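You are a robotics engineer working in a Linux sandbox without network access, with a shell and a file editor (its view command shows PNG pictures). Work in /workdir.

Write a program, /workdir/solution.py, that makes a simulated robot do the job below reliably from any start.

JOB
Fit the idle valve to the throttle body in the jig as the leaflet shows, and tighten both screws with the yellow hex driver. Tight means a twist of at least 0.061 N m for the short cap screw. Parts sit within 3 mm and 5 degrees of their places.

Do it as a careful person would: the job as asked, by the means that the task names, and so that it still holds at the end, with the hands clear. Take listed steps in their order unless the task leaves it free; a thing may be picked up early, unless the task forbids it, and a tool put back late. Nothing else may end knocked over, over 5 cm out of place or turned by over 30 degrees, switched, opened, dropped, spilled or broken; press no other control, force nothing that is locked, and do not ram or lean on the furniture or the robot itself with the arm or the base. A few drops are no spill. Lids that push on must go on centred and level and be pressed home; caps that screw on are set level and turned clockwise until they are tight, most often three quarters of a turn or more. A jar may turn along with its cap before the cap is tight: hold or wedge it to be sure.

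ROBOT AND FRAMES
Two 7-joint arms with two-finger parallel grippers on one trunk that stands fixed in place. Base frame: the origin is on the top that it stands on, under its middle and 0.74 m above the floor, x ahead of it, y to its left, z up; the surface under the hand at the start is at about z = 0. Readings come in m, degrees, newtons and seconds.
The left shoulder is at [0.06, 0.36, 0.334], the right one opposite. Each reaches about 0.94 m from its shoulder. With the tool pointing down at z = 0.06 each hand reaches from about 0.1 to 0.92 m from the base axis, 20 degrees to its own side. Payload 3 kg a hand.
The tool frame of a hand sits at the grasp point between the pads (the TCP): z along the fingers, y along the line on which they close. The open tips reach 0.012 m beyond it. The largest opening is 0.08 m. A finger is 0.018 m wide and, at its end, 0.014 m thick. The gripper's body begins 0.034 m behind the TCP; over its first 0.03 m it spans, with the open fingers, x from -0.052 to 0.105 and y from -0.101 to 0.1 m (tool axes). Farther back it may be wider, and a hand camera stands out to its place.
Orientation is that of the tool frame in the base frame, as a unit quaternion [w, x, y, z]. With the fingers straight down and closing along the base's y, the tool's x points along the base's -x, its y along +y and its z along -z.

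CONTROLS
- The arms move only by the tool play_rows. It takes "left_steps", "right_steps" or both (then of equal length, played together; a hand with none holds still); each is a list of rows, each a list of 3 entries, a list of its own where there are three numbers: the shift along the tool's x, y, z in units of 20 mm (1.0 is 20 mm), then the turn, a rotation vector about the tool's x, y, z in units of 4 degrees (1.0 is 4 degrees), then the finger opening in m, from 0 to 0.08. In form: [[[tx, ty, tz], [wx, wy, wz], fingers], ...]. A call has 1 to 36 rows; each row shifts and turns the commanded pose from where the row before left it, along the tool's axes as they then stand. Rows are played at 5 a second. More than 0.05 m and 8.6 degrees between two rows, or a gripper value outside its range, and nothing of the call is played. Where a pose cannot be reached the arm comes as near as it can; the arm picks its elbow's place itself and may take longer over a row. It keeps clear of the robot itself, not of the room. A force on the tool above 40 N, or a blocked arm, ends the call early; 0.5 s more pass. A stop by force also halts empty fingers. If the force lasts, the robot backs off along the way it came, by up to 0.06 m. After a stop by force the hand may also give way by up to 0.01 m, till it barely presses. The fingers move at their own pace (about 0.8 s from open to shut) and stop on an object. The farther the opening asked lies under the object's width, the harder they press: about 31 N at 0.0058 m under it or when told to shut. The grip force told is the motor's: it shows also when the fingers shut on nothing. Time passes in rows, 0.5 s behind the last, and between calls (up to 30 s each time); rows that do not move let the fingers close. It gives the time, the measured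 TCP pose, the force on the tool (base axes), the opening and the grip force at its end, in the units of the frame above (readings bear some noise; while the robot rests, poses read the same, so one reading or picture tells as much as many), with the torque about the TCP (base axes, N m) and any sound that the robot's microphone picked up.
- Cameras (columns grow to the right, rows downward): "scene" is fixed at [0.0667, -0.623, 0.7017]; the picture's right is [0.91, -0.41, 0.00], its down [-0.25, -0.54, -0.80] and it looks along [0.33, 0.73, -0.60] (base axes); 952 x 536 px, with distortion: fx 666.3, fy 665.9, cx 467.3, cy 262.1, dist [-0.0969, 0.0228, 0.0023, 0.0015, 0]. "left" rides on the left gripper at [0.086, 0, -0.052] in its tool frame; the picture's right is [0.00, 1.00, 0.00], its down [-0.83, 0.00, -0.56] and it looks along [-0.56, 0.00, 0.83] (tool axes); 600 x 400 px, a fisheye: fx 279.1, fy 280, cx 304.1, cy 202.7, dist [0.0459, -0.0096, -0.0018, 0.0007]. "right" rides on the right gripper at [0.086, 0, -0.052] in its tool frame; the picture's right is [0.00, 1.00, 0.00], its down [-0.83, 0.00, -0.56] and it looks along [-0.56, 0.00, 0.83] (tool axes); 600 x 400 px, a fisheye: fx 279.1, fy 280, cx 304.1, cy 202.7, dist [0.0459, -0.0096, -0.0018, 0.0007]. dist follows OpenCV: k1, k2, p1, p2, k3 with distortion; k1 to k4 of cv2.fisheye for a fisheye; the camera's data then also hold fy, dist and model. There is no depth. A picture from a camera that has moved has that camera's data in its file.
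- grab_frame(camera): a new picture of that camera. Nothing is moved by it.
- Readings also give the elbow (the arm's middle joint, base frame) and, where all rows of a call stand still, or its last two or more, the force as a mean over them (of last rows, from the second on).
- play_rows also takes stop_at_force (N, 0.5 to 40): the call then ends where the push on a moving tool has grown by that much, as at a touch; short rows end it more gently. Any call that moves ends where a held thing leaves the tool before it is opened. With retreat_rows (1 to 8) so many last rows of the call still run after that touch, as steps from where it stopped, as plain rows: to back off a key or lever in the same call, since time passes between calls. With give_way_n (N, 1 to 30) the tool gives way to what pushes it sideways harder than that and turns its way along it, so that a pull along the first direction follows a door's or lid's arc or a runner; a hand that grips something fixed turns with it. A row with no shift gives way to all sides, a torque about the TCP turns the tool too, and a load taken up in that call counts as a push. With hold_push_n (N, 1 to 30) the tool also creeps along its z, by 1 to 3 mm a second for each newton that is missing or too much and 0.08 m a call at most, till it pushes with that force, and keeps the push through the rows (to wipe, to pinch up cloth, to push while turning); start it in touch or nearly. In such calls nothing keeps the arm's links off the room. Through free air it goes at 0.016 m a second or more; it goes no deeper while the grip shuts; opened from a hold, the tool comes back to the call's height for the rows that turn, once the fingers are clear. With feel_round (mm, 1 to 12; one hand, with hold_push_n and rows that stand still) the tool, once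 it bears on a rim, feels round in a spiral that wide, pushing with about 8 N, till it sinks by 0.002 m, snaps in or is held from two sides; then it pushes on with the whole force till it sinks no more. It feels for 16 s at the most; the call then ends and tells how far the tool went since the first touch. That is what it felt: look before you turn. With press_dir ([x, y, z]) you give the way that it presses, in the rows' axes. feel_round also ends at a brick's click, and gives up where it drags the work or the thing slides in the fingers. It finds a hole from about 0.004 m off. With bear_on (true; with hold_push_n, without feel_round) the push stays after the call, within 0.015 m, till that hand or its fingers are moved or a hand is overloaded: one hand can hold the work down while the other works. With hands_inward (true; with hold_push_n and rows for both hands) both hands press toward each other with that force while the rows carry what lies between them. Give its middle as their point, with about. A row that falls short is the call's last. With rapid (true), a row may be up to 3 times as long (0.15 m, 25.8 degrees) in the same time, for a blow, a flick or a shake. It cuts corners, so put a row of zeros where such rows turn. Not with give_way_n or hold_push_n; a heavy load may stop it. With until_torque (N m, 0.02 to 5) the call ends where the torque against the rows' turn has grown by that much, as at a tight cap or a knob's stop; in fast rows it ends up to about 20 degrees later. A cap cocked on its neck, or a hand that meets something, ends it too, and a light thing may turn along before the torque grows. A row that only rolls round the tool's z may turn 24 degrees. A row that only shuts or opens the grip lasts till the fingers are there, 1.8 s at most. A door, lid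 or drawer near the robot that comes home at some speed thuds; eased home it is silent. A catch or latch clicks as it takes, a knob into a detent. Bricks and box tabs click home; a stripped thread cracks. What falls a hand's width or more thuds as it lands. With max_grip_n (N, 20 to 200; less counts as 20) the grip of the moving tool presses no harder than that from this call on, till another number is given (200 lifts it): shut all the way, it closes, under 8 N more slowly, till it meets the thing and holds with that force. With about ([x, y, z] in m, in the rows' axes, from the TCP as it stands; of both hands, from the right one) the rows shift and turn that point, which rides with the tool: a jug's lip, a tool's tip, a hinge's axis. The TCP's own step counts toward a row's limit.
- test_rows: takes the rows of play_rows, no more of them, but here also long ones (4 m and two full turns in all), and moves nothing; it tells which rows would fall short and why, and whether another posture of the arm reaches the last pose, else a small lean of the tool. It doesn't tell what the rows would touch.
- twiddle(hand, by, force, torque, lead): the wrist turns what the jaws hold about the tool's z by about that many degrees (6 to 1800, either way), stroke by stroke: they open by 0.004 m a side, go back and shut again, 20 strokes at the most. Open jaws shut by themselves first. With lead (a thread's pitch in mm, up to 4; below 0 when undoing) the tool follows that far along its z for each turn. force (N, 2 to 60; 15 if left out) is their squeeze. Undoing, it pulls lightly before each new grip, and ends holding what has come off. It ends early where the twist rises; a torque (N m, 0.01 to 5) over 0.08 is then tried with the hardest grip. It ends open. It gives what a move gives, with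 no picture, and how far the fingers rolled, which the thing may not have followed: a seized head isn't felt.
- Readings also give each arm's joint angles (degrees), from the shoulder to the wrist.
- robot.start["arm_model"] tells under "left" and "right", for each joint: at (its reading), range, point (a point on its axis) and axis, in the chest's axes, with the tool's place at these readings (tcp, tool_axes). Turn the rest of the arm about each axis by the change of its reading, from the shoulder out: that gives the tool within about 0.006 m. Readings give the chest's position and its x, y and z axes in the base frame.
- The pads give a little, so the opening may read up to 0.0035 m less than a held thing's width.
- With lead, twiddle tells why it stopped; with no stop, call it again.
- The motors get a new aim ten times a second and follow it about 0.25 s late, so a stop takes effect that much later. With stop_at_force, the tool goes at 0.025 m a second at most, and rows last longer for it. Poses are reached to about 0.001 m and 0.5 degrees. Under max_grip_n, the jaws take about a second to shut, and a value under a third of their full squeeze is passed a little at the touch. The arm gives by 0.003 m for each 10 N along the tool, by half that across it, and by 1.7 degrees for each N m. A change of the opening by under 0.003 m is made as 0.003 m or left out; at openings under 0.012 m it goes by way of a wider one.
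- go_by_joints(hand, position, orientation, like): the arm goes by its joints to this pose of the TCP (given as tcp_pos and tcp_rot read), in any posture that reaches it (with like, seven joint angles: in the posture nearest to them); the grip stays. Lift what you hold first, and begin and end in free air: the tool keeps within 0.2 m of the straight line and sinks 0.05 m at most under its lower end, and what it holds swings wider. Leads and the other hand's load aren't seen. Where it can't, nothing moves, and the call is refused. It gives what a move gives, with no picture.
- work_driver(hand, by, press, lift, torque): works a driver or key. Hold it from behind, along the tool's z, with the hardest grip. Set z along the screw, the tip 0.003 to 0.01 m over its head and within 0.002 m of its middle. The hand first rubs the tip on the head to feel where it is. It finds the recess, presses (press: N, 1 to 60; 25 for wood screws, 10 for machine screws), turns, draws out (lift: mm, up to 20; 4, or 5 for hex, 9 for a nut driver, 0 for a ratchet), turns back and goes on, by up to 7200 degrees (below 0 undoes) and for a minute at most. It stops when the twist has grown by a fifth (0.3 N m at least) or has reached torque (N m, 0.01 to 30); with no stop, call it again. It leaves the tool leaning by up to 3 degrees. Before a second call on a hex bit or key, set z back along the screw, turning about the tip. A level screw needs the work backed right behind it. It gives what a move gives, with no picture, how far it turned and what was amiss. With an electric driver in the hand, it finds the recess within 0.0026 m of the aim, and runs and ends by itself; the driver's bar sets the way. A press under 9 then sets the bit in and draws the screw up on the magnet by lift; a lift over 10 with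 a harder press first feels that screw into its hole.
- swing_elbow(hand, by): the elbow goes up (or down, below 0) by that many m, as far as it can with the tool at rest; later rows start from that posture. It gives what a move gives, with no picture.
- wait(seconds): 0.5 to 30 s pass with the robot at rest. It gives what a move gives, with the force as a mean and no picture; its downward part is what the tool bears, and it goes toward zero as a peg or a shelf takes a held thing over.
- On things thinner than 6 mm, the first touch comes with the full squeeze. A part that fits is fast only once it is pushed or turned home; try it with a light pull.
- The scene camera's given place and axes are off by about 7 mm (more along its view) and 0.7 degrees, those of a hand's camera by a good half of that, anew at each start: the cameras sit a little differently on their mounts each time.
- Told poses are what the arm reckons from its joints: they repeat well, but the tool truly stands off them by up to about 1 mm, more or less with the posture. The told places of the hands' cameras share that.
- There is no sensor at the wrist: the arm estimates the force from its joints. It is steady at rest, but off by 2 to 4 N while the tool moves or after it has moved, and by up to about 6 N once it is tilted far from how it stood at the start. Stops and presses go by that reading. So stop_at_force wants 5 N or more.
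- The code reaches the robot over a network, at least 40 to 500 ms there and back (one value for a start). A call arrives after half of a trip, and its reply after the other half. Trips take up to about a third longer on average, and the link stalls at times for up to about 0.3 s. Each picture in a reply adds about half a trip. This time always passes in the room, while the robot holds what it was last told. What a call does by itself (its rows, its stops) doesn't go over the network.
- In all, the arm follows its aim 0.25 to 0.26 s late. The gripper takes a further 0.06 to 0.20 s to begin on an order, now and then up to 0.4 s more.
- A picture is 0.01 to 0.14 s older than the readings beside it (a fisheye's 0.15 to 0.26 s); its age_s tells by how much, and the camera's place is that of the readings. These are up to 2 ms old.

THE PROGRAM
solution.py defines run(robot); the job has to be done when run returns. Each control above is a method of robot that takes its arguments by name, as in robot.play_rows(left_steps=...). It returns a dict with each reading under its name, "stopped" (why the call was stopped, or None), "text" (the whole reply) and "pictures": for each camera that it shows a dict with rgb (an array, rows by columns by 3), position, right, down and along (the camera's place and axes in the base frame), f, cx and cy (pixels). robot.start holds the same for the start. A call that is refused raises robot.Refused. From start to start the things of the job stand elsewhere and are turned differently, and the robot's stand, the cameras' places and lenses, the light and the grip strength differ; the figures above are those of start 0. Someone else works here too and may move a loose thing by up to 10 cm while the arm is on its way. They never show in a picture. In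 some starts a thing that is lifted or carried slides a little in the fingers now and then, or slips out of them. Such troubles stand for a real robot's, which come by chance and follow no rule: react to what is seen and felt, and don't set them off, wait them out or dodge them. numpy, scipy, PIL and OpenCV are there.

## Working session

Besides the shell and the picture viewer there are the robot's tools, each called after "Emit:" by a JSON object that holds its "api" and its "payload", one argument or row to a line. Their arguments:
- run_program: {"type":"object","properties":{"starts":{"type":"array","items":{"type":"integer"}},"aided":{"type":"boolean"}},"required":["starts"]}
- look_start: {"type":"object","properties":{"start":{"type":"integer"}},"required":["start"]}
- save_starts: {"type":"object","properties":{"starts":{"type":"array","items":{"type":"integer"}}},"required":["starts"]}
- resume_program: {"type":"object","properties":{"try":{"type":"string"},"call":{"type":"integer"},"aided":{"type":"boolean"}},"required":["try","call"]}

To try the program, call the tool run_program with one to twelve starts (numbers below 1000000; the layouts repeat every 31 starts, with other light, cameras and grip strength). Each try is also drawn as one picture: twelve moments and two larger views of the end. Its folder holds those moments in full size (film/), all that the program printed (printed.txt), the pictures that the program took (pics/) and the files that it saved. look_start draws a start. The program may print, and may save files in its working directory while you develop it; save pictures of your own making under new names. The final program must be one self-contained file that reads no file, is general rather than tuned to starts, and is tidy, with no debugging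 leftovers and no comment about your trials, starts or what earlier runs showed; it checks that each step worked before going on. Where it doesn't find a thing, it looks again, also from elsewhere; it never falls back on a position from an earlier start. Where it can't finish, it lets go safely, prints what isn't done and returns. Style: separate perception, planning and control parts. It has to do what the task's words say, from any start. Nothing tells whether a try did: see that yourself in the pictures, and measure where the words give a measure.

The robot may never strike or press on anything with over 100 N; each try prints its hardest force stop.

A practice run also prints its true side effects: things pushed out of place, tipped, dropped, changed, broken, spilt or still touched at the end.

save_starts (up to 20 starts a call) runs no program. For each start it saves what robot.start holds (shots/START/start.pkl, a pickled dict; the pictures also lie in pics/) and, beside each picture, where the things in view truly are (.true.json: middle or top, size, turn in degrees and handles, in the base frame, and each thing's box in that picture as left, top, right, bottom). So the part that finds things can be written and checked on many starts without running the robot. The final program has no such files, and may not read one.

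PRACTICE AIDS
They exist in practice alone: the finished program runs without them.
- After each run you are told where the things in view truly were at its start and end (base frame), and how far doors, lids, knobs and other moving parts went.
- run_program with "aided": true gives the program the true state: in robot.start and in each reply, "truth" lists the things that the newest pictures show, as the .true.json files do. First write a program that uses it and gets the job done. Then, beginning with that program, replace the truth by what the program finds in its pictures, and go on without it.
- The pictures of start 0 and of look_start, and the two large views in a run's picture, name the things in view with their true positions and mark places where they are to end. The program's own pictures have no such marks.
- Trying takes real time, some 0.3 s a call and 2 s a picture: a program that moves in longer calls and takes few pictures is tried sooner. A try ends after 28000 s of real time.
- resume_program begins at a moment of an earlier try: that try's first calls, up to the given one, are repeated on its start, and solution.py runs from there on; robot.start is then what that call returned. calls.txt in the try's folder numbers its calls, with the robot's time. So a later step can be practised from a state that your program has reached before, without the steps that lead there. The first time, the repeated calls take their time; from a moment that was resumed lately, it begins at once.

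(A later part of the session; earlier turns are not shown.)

```bash
cd /workdir; cat src/d_planning.py
```

```text
# ======================================================================================
# Planning: postures, collision checks and routes
# ======================================================================================

ROOM = 0.03             # clearances beyond this count alike
TRAVEL_MARGIN = 0.015
LIMIT_MARGIN = np.radians(7)
LIFT = 0.11             # how far above a part the hand begins to come straight down
CARRY_HEIGHT = 0.165    # of a part's lower end, where it begins to come straight down
LEANING = 2.0           # the cost of a level hand against one that points down
RELEASE = 0.008         # by how much the fingers open to let go


class Chain:
    """The kinematics and the bulk of one arm. Postures are joint angles in radians."""

    EASY = np.radians([0, 10, 0, 120, 0, 65, -45])
    STRAIN = np.array([0.3, 0.6, 0.8, 0.2, 0.35, 0.4, 0.15])

    def __init__(self, model, chest):
        self.reference = np.radians(model["at"])
        self.low, self.high = np.radians(model["range"]).T + [[LIMIT_MARGIN], [-LIMIT_MARGIN]]
        self.points = apply(chest, np.array(model["point"]))
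        self.axes = unit(np.array(model["axis"]) @ chest[:3, :3].T)
        self.tool = chest @ frame(np.array(model["tool_axes"]).T, model["tcp"])
        self.generators = np.zeros((7, 4, 4))
        self.generators[:, :3, :3] = np.cross(np.eye(3), self.axes[:, None])
        self.generators[:, :3, 3] = np.cross(self.points, self.axes)
        self.limbs = self._limbs()
        shoulder = self.points[1]
        self.pedestal = Thing("pedestal", [limb(shoulder * [1, 1, 0], shoulder + 0.04 * Z, 0.11)])

    def _limbs(self):
        """Stretches of the arm: the joint that each rides on, its two ends and its radius."""
        shoulder, upper, elbow, wrist, flange = self.points[[1, 2, 3, 5, 6]]
        back = self.axes[4] * np.sign(self.axes[4] @ (elbow - wrist))
        knuckle = flange + self.axes[6] * (self.axes[6] @ (wrist - flange))
        return [(2, (shoulder + upper) / 2, upper, 0.07),
                (2, elbow - 0.05 * self.axes[3], elbow + 0.05 * self.axes[3], 0.07),
                (4, wrist + 0.384 * back, wrist + 0.2 * back, 0.065),
                (4, wrist + 0.2 * back, wrist + 0.08 * back, 0.08),
                (4, wrist - 0.07 * self.axes[5], wrist + 0.07 * self.axes[5], 0.06),
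                (5, wrist, knuckle + 0.03 * unit(knuckle - flange), 0.06),
                (5, knuckle, (knuckle + flange) / 2, 0.052)]

    def links(self, postures):
        """For each joint, how the link behind it has moved from the reference posture."""
        moved, links = np.eye(4), []
        for generator, change in zip(self.generators, (np.atleast_2d(postures) - self.reference).T):
            change = change[:, None, None]
            moved = moved @ (np.eye(4) + np.sin(change) * generator + (1 - np.cos(change)) * (generator @ generator))
            links.append(moved)
        return links

    def tools(self, postures):
        return self.links(postures)[-1] @ self.tool

    def spheres(self, postures):
        """Centres (postures by spheres by 3) and radii of spheres that cover the arm."""
        links, shares = self.links(postures), np.linspace(0, 1, 4)[:, None]
        centres = [apply(links[joint], start + shares * (end - start)) for joint, start, end, _ in self.limbs]
        return np.concatenate(centres, 1), np.repeat([radius for *_, radius in self.limbs], len(shares))

    def body(self, posture):
        links = self.links(posture)
        return Thing("arm", [limb(*apply(links[joint][0], np.array([start, end])), radius)
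                             for joint, start, end, radius in self.limbs])

    def solve(self, goals, seeds, rounds=40):
        """Postures near the seeds that reach the goals, and which of them do."""
        postures = seeds.copy()
        for step in range(rounds):
            links = self.links(postures)
            tools = links[-1] @ self.tool
            spin = np.cross(tools[:, :3, :3], goals[:, :3, :3], axis=1).sum(2) / 2
            size = np.linalg.norm(spin, axis=1, keepdims=True) + 1e-12
            cosine = ((tools[:, :3, :3] * goals[:, :3, :3]).sum((1, 2))[:, None] - 1) / 2
            error = np.hstack([goals[:, :3, 3] - tools[:, :3, 3], 0.3 * spin / size * np.arctan2(size, cosine)])
            axes = np.stack([link[:, :3, :3] @ axis for link, axis in zip(links, self.axes)], 1)
            points = np.concatenate([apply(link, point[None]) for link, point in zip(links, self.points)], 1)
            jacobian = np.concatenate([np.cross(axes, tools[:, None, :3, 3] - points), 0.3 * axes], 2)
            ease = np.clip(np.minimum(postures - self.low, self.high - postures) / 0.3, 0.05, 1)[:, :, None]
            pull = (0.15 if step < rounds - 10 else 0) * (seeds - postures)[:, :, None]
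            forward = jacobian.transpose(0, 2, 1)
            effort = np.linalg.solve(forward @ (ease * jacobian) + 3e-4 * np.eye(6), error[:, :, None] - forward @ pull)
            change = (pull + ease * jacobian @ effort)[:, :, 0]
            change /= np.maximum(1, np.abs(change).max(1, keepdims=True) / 0.35)
            postures = np.clip(postures + change, self.low, self.high)
        return postures, (np.linalg.norm(error, axis=1) < MM) & (postures[:, 3] > np.radians(35))

    def seeds(self, goal):
        """Postures to start from, with the elbow and the hand turned in different ways."""
        outward = apply(goal, -0.2 * Z) - self.points[0]
        seeds = []
        for swing, roll in itertools.product((-55, 0, 55), (-105, 0, 105)):
            seed = self.EASY + np.radians([0, 0, swing, 0, 0, 0, roll])
            seed[0] = self.axes[0, 2] * np.arctan2(outward[1], outward[0]) - 0.8 * seed[2]
            seeds.append(seed)
        return seeds

    def strain(self, postures):
        spare = np.minimum(postures - self.low, self.high - postures)
        return ((postures - self.EASY) ** 2 @ self.STRAIN) + np.exp(-spare / 0.12).sum(-1)


@dataclass
class Hand:
    """What the planner has to know of an arm: its posture, its opening and what it holds."""
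    side: str
    posture: np.ndarray
    opening: float
    load: Thing = None      # placed in the tool's frame


@dataclass
class Choice:
    """The option that was chosen: an arm's poses, and its posture at the first of them."""
    side: str
    index: int
    poses: list
    posture: np.ndarray
    cost: float


def looking(eye, target, roll, rise=10):
    """The tool's pose at which its camera, at eye, sees target so many degrees above the picture's middle."""
    return aligned(target - eye, eye, Y) @ turn(Z, roll) @ turn(X, -rise) @ inverse(CAMERA)


@dataclass
class Seat:
    """Where a part is to go."""
    pose: np.ndarray            # the part's, when it is home
    mouth: float                # the height at which its lower end comes to the way in
    brim: float = -1.0          # the pads keep above this height; the part drops the rest of the way
    spins: range = range(0, 360, 15)
    entry: Thing = None         # a loose part with a hole that it has to go through first
    guided: bool = True         # it goes into or over something, and is not merely laid down

    def release(self, grip):
        """The part's pose at which a hand that has it in this grip lets go."""
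        pads = apply(self.pose @ inverse(grip), PAD)[:, 2].min()
        return raised(self.pose, max(0, self.brim + 1.2 * MM - pads))

    def axis(self, height):
        """The point at which a part's lower end has to be at that height."""
        point = self.pose[:3, 3]
        if self.entry and height > self.mouth - 1.2 * MM:
            holes = apply(self.entry.pose, np.array([X, -X]) * POST_Y * MM)
            point = holes[np.linalg.norm(holes - point, axis=1).argmin()]
        return np.r_[point[:2], height]

    def holds(self, part):
        return apart(part.pose, self.pose) < 2.2 * MM and angle(part.pose[:3, 2], Z) < 5


@dataclass
class Transfer:
    """How one arm takes a part to a seat."""
    grip: np.ndarray        # the part's pose in the tool's frame
    opening: float
    widths: tuple           # the least and the most that the opening may read once the part is held
    pick: Choice
    seats: list
    cost: float


def eyes_round(target, distance, slant, bearings=()):
    """Places for a camera round a target, and how ill each fits the wish. Slant counts from the vertical."""
    eyes, costs = [], []
    for scale, tilt, way in itertools.product((1, 1.2, 1.5, 2), (-24, -12, 0, 12), range(0, 360, 20)):
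        eyes.append(target + scale * distance * apply(turn(heading(way + 90), slant + tilt), Z))
        astray = min((angle(heading(way), heading(bearing)) for bearing in bearings), default=0)
        costs.append(5 * np.log(scale) + (tilt / 20) ** 2 + (astray / 35) ** 2)
    return np.array(eyes), np.array(costs)


def stances(part, neck):
    """The part's pose spun in each way that lets the pads close level. Poses in one list share their grips."""
    if abs(part.pose[2, 2]) > 0.9 or len(neck.spins) == 2:
        return [[part.pose @ turn(Z, spin) for spin in neck.spins]]
    level = np.degrees(np.arctan2(part.pose[2, 1], part.pose[2, 0]))
    return [[part.pose @ turn(Z, level + spin)] for spin in (0, 180)]


def best_grip(pose, neck, lean, floor):
    """A part's pose in the tool's frame with the most of its neck between the pads, and what that grip lacks."""
    axes = turn(Y, 180 + lean)[:3, :3]
    axis, up = axes[:, 2], axes @ pose[2, :3]
    origins = (grid(np.arange(-16, 16.1, 0.5), [0], np.arange(-6, 22, 0.5)) - np.mean(neck.span) * axis) * MM
    line = origins[:, None] + np.linspace(*neck.span, 21)[:, None] * axis * MM
    depths = np.minimum(line - PAD.min(0), PAD.max(0) - line)[..., ::2].min(2) / MM
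    length = np.ptp(neck.span)
    contact = ramp(depths, 0, 2.2).mean(1) * length / min(length, 11)
    pads = PAD - origins[:, None]
    bare = (pads @ axis).min(1) / MM
    lack = (4 * (1 - contact.clip(0, 1)) + 0.3 * (1 - ramp(depths, 0, 9).mean(1)) + 0.8 * ramp(bare, *neck.bare[::-1])
            + 10 * np.abs(line[..., 0].mean(1)))
    lack[(contact < 0.5) | (bare < neck.bare[0]) | ((pads @ up).min(1) + pose[2, 3] < floor + 0.6 * MM)
         | (origins[:, 2] + neck.top * MM * axis[2] < -30.6 * MM)] = np.inf
    return frame(axes, origins[lack.argmin()]), lack.min()


def pinches(part, floor, settings):
    """Tool poses that take a lying part between the pads at any angle, with their openings and what each lacks.

    A setting is spin, lean and roll of the hand (degrees) and its shift across and along the pads (mm).
    """
    poses = np.tile(np.eye(4), (len(settings), 1, 1))
    poses[:, :3, :3] = Rotation.from_euler("ZYX", settings[:, :3] + [0, 180, 0], degrees=True).as_matrix()
    axes, core = poses[:, :3, :3], apply(part.pose, 0.62 * part.bounds[1][2] * Z)
    inner = np.column_stack([settings[:, 3:] * MM, np.zeros(len(settings))])
    openings = 2 * np.abs((part.corners - core) @ axes[:, :, 1].T + inner[:, 1]).max(0) + 4 * MM
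    openings = openings.clip(0.013)
    sag = 9 * MM * np.abs(axes[:, 2, 0]) + (openings / 2 + 14 * MM) * np.abs(axes[:, 2, 1]) - 12 * MM * axes[:, 2, 2]
    inner[:, 2] = (core[2] - floor - 0.6 * MM - sag - (inner * axes[:, 2]).sum(1)) / axes[:, 2, 2]
    poses[:, :3, 3] = core - (axes @ inner[:, :, None])[:, :, 0]
    bite = np.minimum(inner - PAD.min(0), PAD.max(0) - inner)[:, ::2].min(1) / MM
    lack = 3 * np.exp(0.8 - bite.clip(-3)) + (settings[:, 1] / 60) ** 2 + np.abs(settings[:, 4]) / 30
    return poses, openings, lack + 1000 * (openings - WIDE_OPEN).clip(0)


def spare_seats(part, things, spins=range(1)):
    """Places on the open table at which a part can be laid down the way up that it is."""
    spots = grid(np.arange(0.18, 0.46, 0.02), np.arange(-0.44, 0.31, 0.02), [0.008])
    room = np.min([thing.distance(spots, 0.12) for thing in things if thing is not TABLE], 0)
    spot = spots[np.argmax(room - 0.08 * np.linalg.norm(spots - [0.3, 0, 0], axis=1))] * [1, 1, 0]
    centred = shift(-np.r_[part.middle[:2], part.corners[:, 2].min() - 0.7 * MM]) @ part.pose
    return [Seat(shift(spot) @ turn(Z, yaw) @ centred, 0.03, spins=spins, guided=False) for yaw in range(0, 360, 30)]


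class Planner:
    def __init__(self, start):
        chest = frame(np.array(start["chest axes"]).T, start["chest position"])
        self.chains = {side: Chain(start["arm_model"][side], chest) for side in SIDES}
        self.random = np.random.default_rng(0)

    def bulk(self, hand):
        """An arm as things in the room."""
        chain = self.chains[hand.side]
        tool = chain.tools(hand.posture)[0]
        things = [chain.body(hand.posture), PALM.at(tool), fingers(round(hand.opening, 3)).at(tool)]
        return things + ([hand.load.at(tool @ hand.load.pose)] if hand.load else [])

    @staticmethod
    def _gap(points, radii, things):
        """For each row of points, the least room between the spheres round them and the things."""
        flat, radii = points.reshape(-1, 3), np.broadcast_to(radii, points.shape[:2])
        gaps = np.min([thing.distance(flat, ROOM + radii.max()) for thing in things], 0)
        return np.minimum((gaps.reshape(radii.shape) - radii).min(1), ROOM)

    def hand_room(self, poses, openings, things, load=None, fine=True):
        """The clearance of a hand at each pose. The palm counts as 2 mm larger than it is."""
        parts = [fingers(0).shell((4 if fine else 12) * MM), PALM.shell((9 if fine else 22) * MM),
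                 load.shell(8 * MM) if load else np.zeros((0, 3))]
        points, kinds = np.vstack(parts), np.repeat(range(3), [len(part) for part in parts])
        spread = np.outer((kinds == 0) * np.sign(points[:, 1]) / 2, Y)
        poses, openings = np.asarray(poses), np.broadcast_to(openings, len(poses))[:, None, None]
        return np.concatenate([self._gap(apply(poses[k:k + 100], points + openings[k:k + 100] * spread),
                                         (kinds == 1) * 2 * MM, things) for k in range(0, len(poses), 100)])

    def arm_room(self, side, postures, things):
        chain = self.chains[side]
        centres, radii = chain.spheres(postures)
        return np.minimum(self._gap(centres, radii, [thing for thing in things if thing is not chain.pedestal]),
                          self._gap(centres[:, 12:], radii[12:], [chain.pedestal]))

    def postures(self, hand, stages, things, allowed=None):
        """For each list of poses, the best posture at the first one from which the arm gets to all.

        Gives the postures and their costs, which are infinite where there is none.
        """
        chain, stages = self.chains[hand.side], np.asarray(stages)
        seeds = np.array([chain.seeds(poses[0]) + [hand.posture] for poses in stages])
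        goals = np.repeat(stages, seeds.shape[1], axis=0)
        first, good = chain.solve(goals[:, 0], seeds.reshape(-1, 7))
        if allowed:
            good &= allowed(first)
        costs = 0.3 * np.abs(first - hand.posture).max(1)
        postures = first.copy()
        for stage in range(stages.shape[1]):
            alive = np.flatnonzero(good)
            if not len(alive):
                break
            if stage:
                postures[alive], good[alive] = chain.solve(goals[alive, stage], postures[alive], rounds=14)
            room = self.arm_room(hand.side, postures[alive], things)
            good[alive] &= room > 0
            costs[alive] += (chain.strain(postures[alive]) + 1 - room / ROOM) / stages.shape[1]
        costs = np.where(good, costs, np.inf).reshape(len(stages), -1)
        return first.reshape(seeds.shape)[np.arange(len(stages)), costs.argmin(1)], costs.min(1)

    def choose(self, hand, stages, costs, things, allowed=None):
        """Of several lists of poses with their costs, the best that the arm can follow, or None."""
        order = [k for k in np.argsort(costs) if np.isfinite(costs[k])][:480]
        best = None
        for first in range(0, len(order), 40):
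            batch = order[first:first + 40]
            if best and best.cost < costs[batch[0]] + 1:
                break
            postures, strains = self.postures(hand, [stages[k] for k in batch], things, allowed)
            totals = costs[batch] + strains
            k = totals.argmin()
            if totals[k] < (best.cost if best else np.inf):
                best = Choice(hand.side, batch[k], list(stages[batch[k]]), postures[k], totals[k])
        return best

    def viewpoint(self, hand, points, eyes, costs, things, screens):
        """Where to hold the hand so that its camera, at one of the eyes, sees points past the screens."""
        hidden = [np.any([screen.hides(points, eye) for screen in screens], 0).mean() for eye in eyes]
        costs = costs + 12 * np.array(hidden)
        keep = np.argsort(costs)[:60]
        rolls = range(0, 360, 30)
        poses = np.array([looking(eyes[k], points.mean(0), roll) for k in keep for roll in rolls])
        room = self.hand_room(poses, hand.opening, things, hand.load, fine=False)
        costs = np.where(room > TRAVEL_MARGIN, np.repeat(costs[keep], len(rolls)) + 1 - room / ROOM, np.inf)
        return self.choose(hand, poses[:, None], costs + 0.6 * (1 + poses[:, 2, 2]), things)

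    def sweep(self, hand, poses):
        """The room that an empty arm takes up while it goes through poses."""
        things, postures = [], hand.posture[None]
        for pose in poses:
            postures, _ = self.chains[hand.side].solve(pose[None], postures, rounds=14)
            things += [self.chains[hand.side].body(postures[0]), PALM.at(pose), fingers(round(hand.opening, 3)).at(pose)]
        return things

    def descent(self, hand, ends, heights, things, openings, costs=0.0):
        """Of several poses for a hand to come straight down to, each from its height, the best, or None."""
        ends = np.asarray(ends)
        heights, openings = np.broadcast_to(heights, len(ends)), np.broadcast_to(openings, len(ends))
        costs = costs + LEANING * (1 + ends[:, 2, 2])
        for rise, least, ample in ((0, 0.2, 0.3), (2, 1, 2.5), (6, 1, 6), (14, 1, 12), (30, 1.5, 20), (60, 2, 20)):
            alive = np.flatnonzero(np.isfinite(costs))
            if len(alive):
                poses = [raised(ends[k], min(rise * MM, heights[k])) for k in alive]
                room = self.hand_room(poses, openings[alive], things) / MM
                costs[alive] += np.where(room > least, 0.8 * ramp(room, ample, least) ** 2, np.inf)
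        return self.choose(hand, [[raised(end, height), end] for end, height in zip(ends, heights)], costs, things)

    def placing(self, hand, grip, width, seats, things):
        """The best seat for a part in this grip, spun as the part will be, and the way down to it; or None."""
        seats = [replace(seat, pose=seat.pose @ turn(Z, spin)) for seat in seats for spin in seat.spins]
        releases = np.array([seat.release(grip) for seat in seats])
        heights = np.minimum([seat.mouth + 0.06 for seat in seats], CARRY_HEIGHT) - releases[:, 2, 3]
        choice = self.descent(hand, releases @ inverse(grip), heights, things, width + RELEASE)
        return choice and (seats[choice.index], choice)

    def transfer(self, hand, part, necks, floors, seats, things):
        """The best way for an arm to take a part by a neck to one of the seats, or None."""
        options, best = [], None
        for neck, floor in itertools.product(necks, floors):
            for poses, lean in itertools.product(stances(part, neck), neck.leans):
                grip, lack = best_grip(poses[0], neck, lean, floor)
                placed = [seat.pose @ turn(Z, spin) for seat in seats[:2] for spin in seat.spins]
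                downs = [-(np.array(ends) @ inverse(grip))[:, 2, 2].min() for ends in (poses, placed)]
                if np.isfinite(lack) and downs[0] > 0.45 and downs[1] > 0:
                    options.append((lack + LEANING * (2 - sum(downs)), lack, neck, grip, poses))
        for least, lack, neck, grip, poses in sorted(options, key=lambda option: option[0]):
            if best and best.cost < least + 2:
                break
            width = neck.width * MM
            openings = np.repeat([width + 12 * MM, width + 5.5 * MM], len(poses))
            pick = self.descent(hand, np.array(poses * 2) @ inverse(grip), LIFT, things + [part], openings,
                                np.repeat([0, 1.2], len(poses)))
            placing = pick and self.placing(hand, grip, width, seats, things)
            cost = lack + pick.cost + placing[1].cost if placing else np.inf
            if cost < (best.cost if best else np.inf):
                best = Transfer(grip, openings[pick.index], (width - neck.slack * MM, width + 1.5 * MM), pick, seats, cost)
        return best

    def rough_picks(self, part, floor, things):
        """Pinches that get at a part in a tight corner, found by trying and improving, with openings and costs."""
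        def rate(settings, fine):
            poses, openings, costs = pinches(part, floor, settings)
            above = raised(poses, 3 * MM)
            room = np.minimum(self.hand_room(above, openings, things, fine=fine),
                              self.hand_room(above, openings / 3, things, fine=False)) / MM
            return costs + np.maximum(3.3 - room, 0) ** 1.5

        reach = np.array([180, 60, 10, 9, 25])
        settings = self.random.uniform(-reach, reach, (6000, 5))
        settings = settings[np.argsort(pinches(part, floor, settings)[2])[:2500]]
        settings = settings[np.argsort(rate(settings, False))[:40]]
        for step in np.geomspace(1, 0.12, 16):
            changes = self.random.normal(0, step, (8, 40, 5)) * [12, 9, 3, 2, 5]
            tries = np.concatenate([[settings], settings + changes])
            settings = tries[rate(tries.reshape(-1, 5), step < 0.3).reshape(9, 40).argmin(0), np.arange(40)]
        return *pinches(part, floor, settings)[:2], rate(settings, True)

    def rescue(self, hand, part, picks, things):
        """The best way for an arm to take a part to the open table by one of the rough picks, or None."""
        poses, openings, costs = picks
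        pick = self.descent(hand, poses, LIFT, things, openings, costs)
        if pick:
            grip = inverse(poses[pick.index]) @ part.pose
            grip = shift(-part.at(grip).middle * Y) @ grip
            return Transfer(grip, openings[pick.index], (2.5 * MM, WIDE_OPEN), pick, spare_seats(part, things), pick.cost)
        return None

    def route(self, hand, goal, things):
        """Postures that lead to the goal with straight, free joint moves between them, or None."""
        chain, start = self.chains[hand.side], hand.posture

        def room(postures):
            return np.minimum(self.hand_room(chain.tools(postures), hand.opening, things, hand.load, fine=False),
                              self.arm_room(hand.side, postures, things) + TRAVEL_MARGIN / 2)

        ends = np.array([start, goal])
        room_at_ends = room(ends) - 2 * MM

        def free(one, other):
            path = np.linspace(one, other, 2 + int(np.abs(other - one).max() / np.radians(1.5)))
            wanted = (room_at_ends + 0.03 * np.abs(path[:, None] - ends).max(2)).min(1).clip(None, TRAVEL_MARGIN)
            return all((room(path[part]) >= wanted[part]).all() for part in (slice(None, None, 6), slice(None)))

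        if free(start, goal):
            return [goal]
        trees = [[[start]], [[goal]]]
        for attempt in range(400):
            grown, other = trees[attempt % 2], trees[1 - attempt % 2]
            sample = start + self.random.random() * (goal - start) + self.random.normal(0, 0.25 + attempt / 400, 7)
            branch = min(grown, key=lambda path: np.linalg.norm(path[-1] - sample))
            step = sample - branch[-1]
            node = np.clip(branch[-1] + step * min(1, 0.8 / np.abs(step).max()), chain.low, chain.high)
            if not free(branch[-1], node):
                continue
            grown.append(branch + [node])
            twig = min(other, key=lambda path: np.linalg.norm(path[-1] - node))
            if free(node, twig[-1]):
                path = grown[-1] + twig[::-1]
                return self._shortened(path[::-1] if attempt % 2 else path, free)[1:]
        return None

    @staticmethod
    def _shortened(path, free):
        kept, place = [path[0]], 0
        while place < len(path) - 1:
            place = next(k for k in range(len(path) - 1, place, -1) if k == place + 1 or free(path[place], path[k]))
            kept.append(path[place])
        return kept

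    def hops(self, side, start, route):
        """A route cut into joint moves in which the tool keeps close to a straight line."""
        chain, hops = self.chains[side], []
        for one, other in zip([start] + route, route):
            for count in range(1, 9):
                path = np.linspace(one, other, 2 * count + 1)
                places = chain.tools(path)[:, :3, 3]
                if np.linalg.norm(places[1::2] - (places[:-1:2] + places[2::2]) / 2, axis=1).max() < 0.04:
                    break
            hops += list(path[2::2])
        return hops
```

```bash
cd /workdir; cat src/e_control.py; cat w/devtail.py; cat w/lib.py
```

```text
# ======================================================================================
# Control
# ======================================================================================

class Setback(Exception):
    """A step did not go as planned. It may be tried again."""


class Slipped(Setback):
    """The held thing has left the fingers."""


class Link:
    """The line to the robot. It keeps the newest readings."""

    def __init__(self, robot):
        self.robot, self.readings = robot, robot.start

    def call(self, control, **arguments):
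        try:
            self.readings = getattr(self.robot, control)(**arguments)
        except self.robot.Refused as refusal:
            raise Setback(f"{control} was refused: {refusal}") from refusal
        return self.readings["stopped"] or ""

    def picture(self, camera):
        return self.robot.grab_frame(camera=camera)["pictures"][camera]


class Arm:
    """Moves one arm. Small steps vanish in the readings' noise, so it keeps the commanded pose itself."""

    ROWS_PER_CALL = 36

    def __init__(self, link, side):
        self.link, self.side = link, side
        self.aim = self.pose
        self.opening = min(self.gap, WIDE_OPEN)
        self.load = None

    def _reading(self, name):
        return np.array(self.link.readings[f"{self.side}_{name}"])

    @property
    def pose(self):
        return frame(Rotation.from_quat(np.roll(self._reading("tcp_rot"), -1)).as_matrix(), self._reading("tcp_pos"))

    @property
    def gap(self):
        return float(self._reading("finger_gap"))

    @property
    def twisting(self):
        """The torque that resists a clockwise turn about the tool's z."""
        return -self._reading("wrist_torque") @ self.pose[:3, 2]

    @property
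    def hand(self):
        return Hand(self.side, np.radians(self._reading("joint angles")), self.gap, self.load)

    @property
    def held(self):
        return self.load.at(self.pose @ self.load.pose)

    def holding(self, pose):
        """The tool's pose at which the held part is at pose."""
        return pose @ inverse(self.load.pose)

    def _judge(self, stopped):
        """Raise for the stops that were not asked for."""
        if "left the tool" in stopped:
            self.aim, self.load = self.pose, None
            raise Slipped("it slipped out of the fingers")
        if stopped and "asked" not in stopped:
            self.aim = self.pose
            raise Setback(stopped)

    def hop(self, pose, posture):
        """Go to a pose by a straight joint move."""
        stopped = self.link.call("go_by_joints", hand=self.side, position=pose[:3, 3].tolist(),
                                 orientation=np.roll(Rotation.from_matrix(pose[:3, :3]).as_quat(), 1).tolist(),
                                 like=np.degrees(posture).tolist())
        self.aim = pose
        self._judge(stopped)

    def _row(self, goal):
        """The row that takes the aim to goal, rounded as the robot rounds it."""
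        change = difference(self.aim, goal)
        move, spin = np.round(change[:3], 4), np.round(np.degrees(change[3:]), 2)
        self.aim = self.aim @ twist(np.r_[move, np.radians(spin)])
        return [(move / 0.02).tolist(), (spin / 4).tolist(), self.opening]

    def _rows(self, goal, pace):
        start = self.aim
        change = difference(start, goal)
        count = int(max(np.linalg.norm(change[:3]) / pace, np.degrees(np.linalg.norm(change[3:])) / 6)) + 1
        return [self._row(start @ twist(change * k / count)) for k in range(1, count + 1)]

    def _pause(self, rows):
        return [[[0, 0, 0], [0, 0, 0], self.opening]] * rows

    def _play(self, rows, **options):
        for first in range(0, len(rows), self.ROWS_PER_CALL):
            steps = {f"{self.side}_steps": rows[first:first + self.ROWS_PER_CALL]}
            stopped = self.link.call("play_rows", **steps, **options)
            self._judge(stopped)
            if stopped:
                return True
        return False

    def _check_arrival(self):
        if apart(self.pose, self.aim) > 6 * MM:
            self.aim = self.pose
            raise Setback(f"the {self.side} hand fell short of its aim")

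    def move(self, *poses, pace=0.015):
        """Go through the poses in straight lines, by so many metres a row, and come to rest."""
        self._play([row for pose in poses for row in self._rows(pose, pace) + self._pause(1)])
        self._check_arrival()

    def feel(self, goal, force=6, pace=MM):
        """Go slowly toward goal till something is met. Gives the distance that was left."""
        start = self.aim
        way = unit(goal[:3, 3] - start[:3, 3])
        if self._play(self._rows(goal, pace) + self._pause(1), stop_at_force=force):
            self.aim = shift(way * (way @ (self.pose[:3, 3] - start[:3, 3]))) @ start
        return way @ (goal[:3, 3] - self.pose[:3, 3])

    def grip(self, opening):
        self.opening = float(opening)
        self._play(self._pause(1))

    def rise_to(self, height):
        if height > self.aim[2, 3]:
            self.move(raised(self.aim, height - self.aim[2, 3]))

    def roll(self, degrees, **options):
        """Turn the held part about its own z, clockwise as seen from above. Tells whether a torque ended it."""
        start, count = self.aim @ self.load.pose, int(abs(degrees) / 8.3) + 1
        rows = [self._row(self.holding(start @ turn(Z, -degrees * k / count))) for k in range(1, count + 1)]
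        stopped = self._play(rows + self._pause(0 if options else 1), **options)
        self.aim = self.pose if stopped else raised(self.aim, self.pose[2, 3] - self.aim[2, 3])
        return stopped


class Scene:
    """What is known to be where."""

    def __init__(self):
        self.fixtures = []      # the jig and the holders
        self.others = []        # the leaflet and the driver in its stand
        self.loose = []         # parts as they were last seen lying about, the surest first
        self.fitted = []
        self.unknown = [LOW_AIR]

    @property
    def bench(self):
        return self.fixtures[0].pose

    @property
    def solid(self):
        return self.fixtures + self.others + self.fitted + self.loose

    def forget(self, part):
        """Strike out what was thought to be at a part's place."""
        for things in (self.others, self.loose, self.fitted):
            things[:] = [thing for thing in things
                         if thing.name != part.name or np.linalg.norm(thing.middle - part.middle) > 0.012]


class Crew:
    """Both arms, led round all that is known. One works while the other is parked or looks on."""

    def __init__(self, link, scene):
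        self.link, self.scene, self.planner = link, scene, Planner(link.readings)
        self.arms = {side: Arm(link, side) for side in SIDES}
        self.trunk = [MAST] + [chain.pedestal for chain in self.planner.chains.values()]
        self.rests = {}
        for side, way in zip(SIDES, (1, -1)):
            poses = np.array([[aligned(-Z, (0.3, 0.52 * way, 0.38), heading(yaw))] for yaw in (150, 180, 210)])
            self.rests[side] = self.planner.choose(self.arms[side].hand, poses, np.zeros(3), self.trunk + [LOW_AIR])

    def other(self, side):
        return self.arms[SIDES[side == "left"]]

    def parked(self, side):
        return apart(self.arms[side].pose, self.rests[side].poses[0]) < 0.01

    def obstacles(self, side, alone=False):
        """All that an arm has to keep clear of, now or once the other one is parked."""
        other = self.other(side).hand
        if alone:
            other = replace(other, posture=self.rests[other.side].posture)
        return [TABLE] + self.trunk + self.scene.solid + self.scene.unknown + self.planner.bulk(other)

    def nearest(self, point):
        """The arms, the one that is better placed for that point first."""
        return sorted(self.arms.values(), key=lambda arm: 0.12 * self.parked(arm.side)
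                      + np.linalg.norm(point - self.planner.chains[arm.side].points[1]))

    def travel(self, choice):
        arm, chain = self.arms[choice.side], self.planner.chains[choice.side]
        route = self.planner.route(arm.hand, choice.posture, self.obstacles(arm.side))
        if route is None:
            raise Setback(f"there is no free way for the {arm.side} arm")
        for posture in self.planner.hops(arm.side, arm.hand.posture, route)[:-1]:
            arm.hop(chain.tools(posture)[0], posture)
        arm.hop(choice.poses[0], choice.posture)

    def park(self, side):
        if not self.parked(side):
            self.travel(self.rests[side])

    def park_both(self):
        for side in ("right", "left", "right"):
            with contextlib.suppress(Setback):
                self.park(side)

    def go_alone(self, choice):
        self.park(self.other(choice.side).side)
        self.travel(choice)


# ---- development logging (not part of the final program) ----
import time as _time, pickle as _pickle, builtins as _b, traceback as _tb
_LOG=open('log.txt','w'); _S=dict(n=0,pic=0,link=None,job=None,views=[])
def L(*a):
    t=_S['link'].readings['t'] if _S['link'] else 0
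    _LOG.write('[c%d t%.0f r%.0f] '%(_S['n'],t,_time.time()-_T0)+' '.join(str(x) for x in a)+'\n'); _LOG.flush()
_T0=_time.time()
def print(*a): _b.print(*[str(x)[:160] for x in a]); L('PRINT',*a)
np.set_printoptions(precision=2,suppress=True,linewidth=220)
def _p6(T): return np.r_[T[:3,3]*1000,np.degrees(Rotation.from_matrix(T[:3,:3]).as_rotvec())].round(2)
def _rel(T):
    f=_S['job'].scene.fixtures; T=inverse(f[0].pose)@T if f else T
    return '%s ax%s x%.0f'%((T[:3,3]*1000).round(2),np.degrees(T[:3,2]).round(1),np.degrees(np.arctan2(T[1,0],T[0,0])))
def _wrap(owner,name,after):
    old=owner[name] if isinstance(owner,dict) else getattr(owner,name)
    def new(*a,**k):
        t0=_time.time(); r=old(*a,**k)
        try: after(r,_time.time()-t0,*a,**k)
        except Exception: L('LOGERR',_tb.format_exc()[-400:])
        return r
    if isinstance(owner,dict): owner[name]=new
    else: setattr(owner,name,new)
def _call(r,dt,self,control,**k):
    _S['n']+=1; _S['link']=self
    if r and 'asked' not in r: L('STOP',control,r[:300])
_wrap(Link,'call',_call)
def _pic(r,dt,self,camera): _S['n']+=1; _S['pic']+=1; _S['last']=r
_wrap(Link,'picture',_pic)
def _snap(v,dt,self,arm):
    v.n=_S['n']; p=dict(_S['last']); p.pop('rgb')
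    _S['views'].append(dict(p,n=v.n,side=arm.side,tool=arm.pose,gap=arm.gap,mount=self.mounts[arm.side],other=self.crew.other(arm.side).hand.posture,ogap=self.crew.other(arm.side).gap))
_wrap(Scout,'snap',_snap)
def _tile(v,things,ctr,rad,size=300):
    u=v.project(ctr); r=rad/np.linalg.norm(v.eye-ctr)*279; k=size/2/r
    im=cv2.warpAffine(v.image,np.array([[-1/k,0,u[0]+r],[0,-1/k,u[1]+r]]),(size,size),flags=cv2.INTER_CUBIC|cv2.WARP_INVERSE_MAP)
    im=np.ascontiguousarray(np.clip(255*(im.clip(0)/215.)**.75,0,255).astype(np.uint8))
    for j,t in enumerate(things):
        for q in (u+r-v.outline(t,[o for o in things if o is not t])[1])*k:
            if np.abs(q).max()<5000: cv2.circle(im,(int(round(q[0])),int(round(q[1]))),1,(255,0,0) if j==0 else (0,255,0),-1)
    cv2.putText(im,'%d%s'%(getattr(v,'n',0),v.side[0]),(3,14),0,.5,(255,255,0)); return im
def _save(tag,views,things,ctr,rad):
    cv2.imwrite('d%04d_%s.jpg'%(_S['n'],tag),np.hstack([_tile(v,things,ctr,rad) for v in views[:3]])[:,:,::-1],[1,88])
def _dump(tag,**k):
    def enc(x):
        if isinstance(x,View): return ('view',x.n,x.pose)
        if isinstance(x,Thing): return ('thing',x.name,x.pose)
        if isinstance(x,(list,tuple)): return [enc(y) for y in x]
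        return x
    _S.setdefault('dumps',[]).append(dict({a:enc(b) for a,b in k.items()},tag=tag,n=_S['n']))
def _held(r,dt,held,tool,views,fixtures,fitted,screens):
    L('held',held.name,'like %.2f'%r[1],'views',len(views),'at',_rel(r[0].pose),'change',_p6(inverse(held.pose)@r[0].pose),'%.1fs'%dt)
    _save('held_'+held.name,views,[r[0]]+fixtures+fitted,apply(r[0].pose,.006*Z),.04 if held.name!='screw' else .025); _dump('held',held=held,found=r[0],tool=tool,views=views,things=fixtures+fitted+screens)
_wrap(globals(),'find_held',_held)
def _seated(r,dt,part,rise,views,fixtures,fitted,screens):
    L('seated',part.name,'like %.2f'%r[1],'at',_rel(r[0].pose),'%.1fs'%dt)
    _save('seat_'+part.name,views,[r[0]]+fixtures+fitted,r[0].middle,.04 if part.name!='driver' else .09); _dump('seated',part=part,found=r[0],views=views,things=fixtures+fitted+screens)
_wrap(globals(),'find_seated',_seated)
def _bore(r,dt,slide,views):
    ring=apply(slide.pose,np.column_stack([circle(5.8,corners=24),np.full(24,.0238)]))
    L('in bore',r,[round(float(sample(v.tones['brass'],v.project(ring)).mean()),2) for v in views],'hole %.2f'%hole_seen(slide,views,[])); _save('bore',views,[slide],slide.middle+.012*Z,.03)
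_wrap(globals(),'slide_in_bore',_bore)
def _exam(r,dt,model,spot,views,fixtures,screens):
    L('   examine',model.name,'%.2f'%r[0],((r[1].middle-fixtures[0].pose[:3,3])*1000).round(),'tilt %.0f'%angle(r[1].pose[:3,2],Z),len(views)); _S['ev']=views; _S['es']=screens
_wrap(globals(),'examine',_exam)
def _insp(r,dt,self,model,guess):
    L('inspect',model.name,r and _rel(r.pose),'%.0fs'%dt); _save('insp_'+model.name,_S['ev'],[r or guess],(r or guess).middle,.025+.5*model.bounds[1][2]*(model is not SCREW)); _dump('inspect',guess=guess,found=r,views=_S['ev'],things=_S['es'])
_wrap(Scout,'_inspect',_insp)
_wrap(Scout,'last_look',lambda r,dt,self,arm,part:L('last look',r*1000,'like %.2f'%_S.get('like',0)))
_wrap(globals(),'likeness',lambda r,dt,*a,**k:_S.update(like=float(np.max(r))))
_wrap(globals(),'agreement',lambda r,dt,*a:L('agreement %.2f'%r))
_wrap(globals(),'match_footprint',lambda r,dt,*a:L('footprint %.2f'%r[0],_p6(r[1])))
_wrap(globals(),'hole_seen',lambda r,dt,*a:L('   hole %.2f'%r))
_wrap(Scout,'find_fixtures',lambda r,dt,self:L('bench',_p6(self.scene.bench),'mounts',[_p6(m) for m in self.mounts.values()],'leaflet',_p6(self.scene.others[0].pose),'%.0fs'%dt))
_wrap(Scout,'_take_stock',lambda r,dt,self,views:(L('stock',[(t.name,(t.middle*1000).round().tolist()) for t in self.scene.loose],'%.0fs'%dt),_dump('stock',views=views,things=self.scene.solid)))
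def _plan(r,dt,self,part,*a):
    L('plan',part.name,r and (r.pick.side,'cost %.1f'%r.cost,'open %.0f'%(r.opening*1000),'grip',_p6(r.grip)[:3],'lean %.0f'%np.degrees(np.arctan2(-r.grip[0,2],-r.grip[2,2])),'tilt %.0f'%angle(r.pick.poses[1][:3,2],-Z),'pickcost %.1f'%r.pick.cost),'%.0fs'%dt)
_wrap(Fitter,'plan',_plan); _wrap(Fitter,'_plan_to_free',_plan)
_wrap(Fitter,'choose_seat',lambda r,dt,*a:L('seat',_rel(r[0].pose),'cost %.1f'%r[1].cost,'%.0fs'%dt))
_wrap(Crew,'travel',lambda r,dt,self,c:L('   travel',c.side,(c.poses[0][:3,3]*1000).round(),'cost %.1f'%c.cost,np.degrees(self.arms[c.side].hand.posture).round(),'off %.0f'%np.abs(np.degrees(self.arms[c.side].hand.posture-c.posture)).max(),'%.1fs'%dt))
def _where(a): return ('held '+_rel(a.held.pose) if a.load else 'tcp '+_rel(a.pose))+' err'+str((a.pose[:3,3]-a.aim[:3,3])*1000)+' F'+str(a._reading('contact_force'))+' gap %.1f'%(a.gap*1000)
_wrap(Arm,'feel',lambda r,dt,self,*a,**k:L('  feel left %.1f'%(r*1000),'STOPPED' if self.link.readings['stopped'] else '',_where(self)))
_wrap(Arm,'grip',lambda r,dt,self,o:L('  grip %.1f -> %.1f'%(o*1000,self.gap*1000),self._reading('grip_force')))
_wrap(Arm,'roll',lambda r,dt,self,d,**k:L('  roll %.0f'%d,r,_where(self),'tw %.2f'%self.twisting,'J7 %.0f'%self._reading('joint angles')[6]))
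_wrap(Arm,'move',lambda r,dt,self,*p,**k:L('  move',_where(self)) if self.load else None)
_wrap(Tightener,'_enter',lambda r,dt,self:L('entered yaw',self.yaw,'nudge',self.nudge*1000,'top %.1f'%(self.top*1000),'depth %.1f'%(self.depth*1000)))
_wrap(Tightener,'_line_up',lambda r,dt,self:L('lined up bias',self.bias*1000,'load',_p6(self.arm.load.pose)[:3],'screw',_rel(self.screw.pose)))
def run(robot):
    job=_S['job']=Job(robot)
    try: job.run()
    finally:
        L('END',_tb.format_exc()[-1500:]); _b.print('calls',_S['n'],'pics',_S['pic'],'t %.0f real %.0f'%(job.crew.link.readings['t'],_time.time()-_T0))
        _pickle.dump(dict(views=_S['views'],dumps=_S.get('dumps',[]),start={k:v for k,v in robot.start.items() if k!='pictures'}),open('dev.pkl','wb'))
import pickle,glob,os,sys,time,json
_parts=[f for f in ('a_geometry','b_models','c_perception','d_planning','e_control','f_job') if os.path.exists(f'/workdir/src/{f}.py')]
for _f in _parts: exec(compile(open(f'/workdir/src/{_f}.py').read(),f'/workdir/src/{_f}.py','exec'))
np.set_printoptions(precision=3,suppress=True,linewidth=200)
def data(run): return pickle.load(open(glob.glob(f'/workdir/runs/{run}/data.pkl')[0],'rb'))
def bright(im,g=0.8): return np.clip(255*(im/215.)**g,0,255).astype(np.uint8)
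def mont(ims,w,path='/workdir/w/a.jpg',k=1):
    ims=list(ims)
    while len(ims)%w: ims.append(0*ims[0])
    im=np.vstack([np.hstack(ims[i:i+w]) for i in range(0,len(ims),w)])
    if im.ndim==3: im=im[:,:,::-1]
    cv2.imwrite(path,cv2.resize(im,None,fx=k,fy=k,interpolation=cv2.INTER_CUBIC) if k!=1 else im,[1,90])
def overlay(v,things,ctr=None,rad=None,size=480,allsolids=False,grain=None,hide=True,g=0.75,col=(255,0,0)):
    img=v.image
    if ctr is None:
        k=1.5; u=np.array([300,200.]); r=np.array([300,200.]); sz=(900,600)
    else:
        u=v.project(ctr); r=np.ones(2)*rad/np.linalg.norm(v.eye-ctr)*279; k=size/2/r[0]; sz=(size,size)
    M=np.array([[-1/k,0,u[0]+r[0]],[0,-1/k,u[1]+r[1]]]); im=cv2.warpAffine(img,M,sz,flags=cv2.INTER_CUBIC|cv2.WARP_INVERSE_MAP)
    im=np.ascontiguousarray(bright(im.clip(0),g))
    for t in things:
        t2=Thing('x',[copy.copy(s) for s in t.solids],grain or t.grain).at(t.pose)
        if allsolids:
            for s in t2.solids: s.colour='any'
        P,_=t2.outline(v.eye); P=apply(t.pose,P)
        for o in things:
            if o is not t and hide: P=P[~o.hides(P,v.eye)]
        for q in ((u+r-v.project(P))*k):
            if np.abs(q).max()<5000: cv2.circle(im,(int(round(q[0])),int(round(q[1]))),1,col,-1)
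    return im
def tru(d,name): return [t for t in d['truth'] if name in t['name']]
def true_leaflet(d):
    t=tru(d,'leaflet')[0]; return LEAFLET.at(shift(np.array(t['centre'])*[1,1,0])@turn(Z,t['yaw']+90)@shift([-0.0965,0,0]))
def runs(pat='02[4-9]'): return sorted(os.path.basename(os.path.dirname(f)) for f in glob.glob(f'/workdir/runs/{pat}*/data.pkl'))
def mkviews(d,mounts=None):
    P=Planner(d['start']); out=[]
    for p in d['pics']:
        o='left' if p['side']=='right' else 'right'
        scr=[fingers(round(p['gap'],3)).at(p['tool']),MAST]+[c.pedestal for c in P.chains.values()]+P.bulk(Hand(o,p['other'],0.08))
        v=View(p,p['side'],mounts[p['side']] if mounts else np.eye(4),scr); v.tag=p['tag']; out.append(v)
    return out
def p6(T): return np.r_[T[:3,3]*1000,np.degrees(Rotation.from_matrix(T[:3,:3]).as_rotvec())].round(2)
def calibrated(r):
    d=data(r); c=pickle.load(open(f'/workdir/runs/{r}/cal.pkl','rb')); return d,mkviews(d,c['M']),[JIG.at(c['bench']),HOLDERS.at(c['bench']),LEAFLET.at(c['leaf'])]
```

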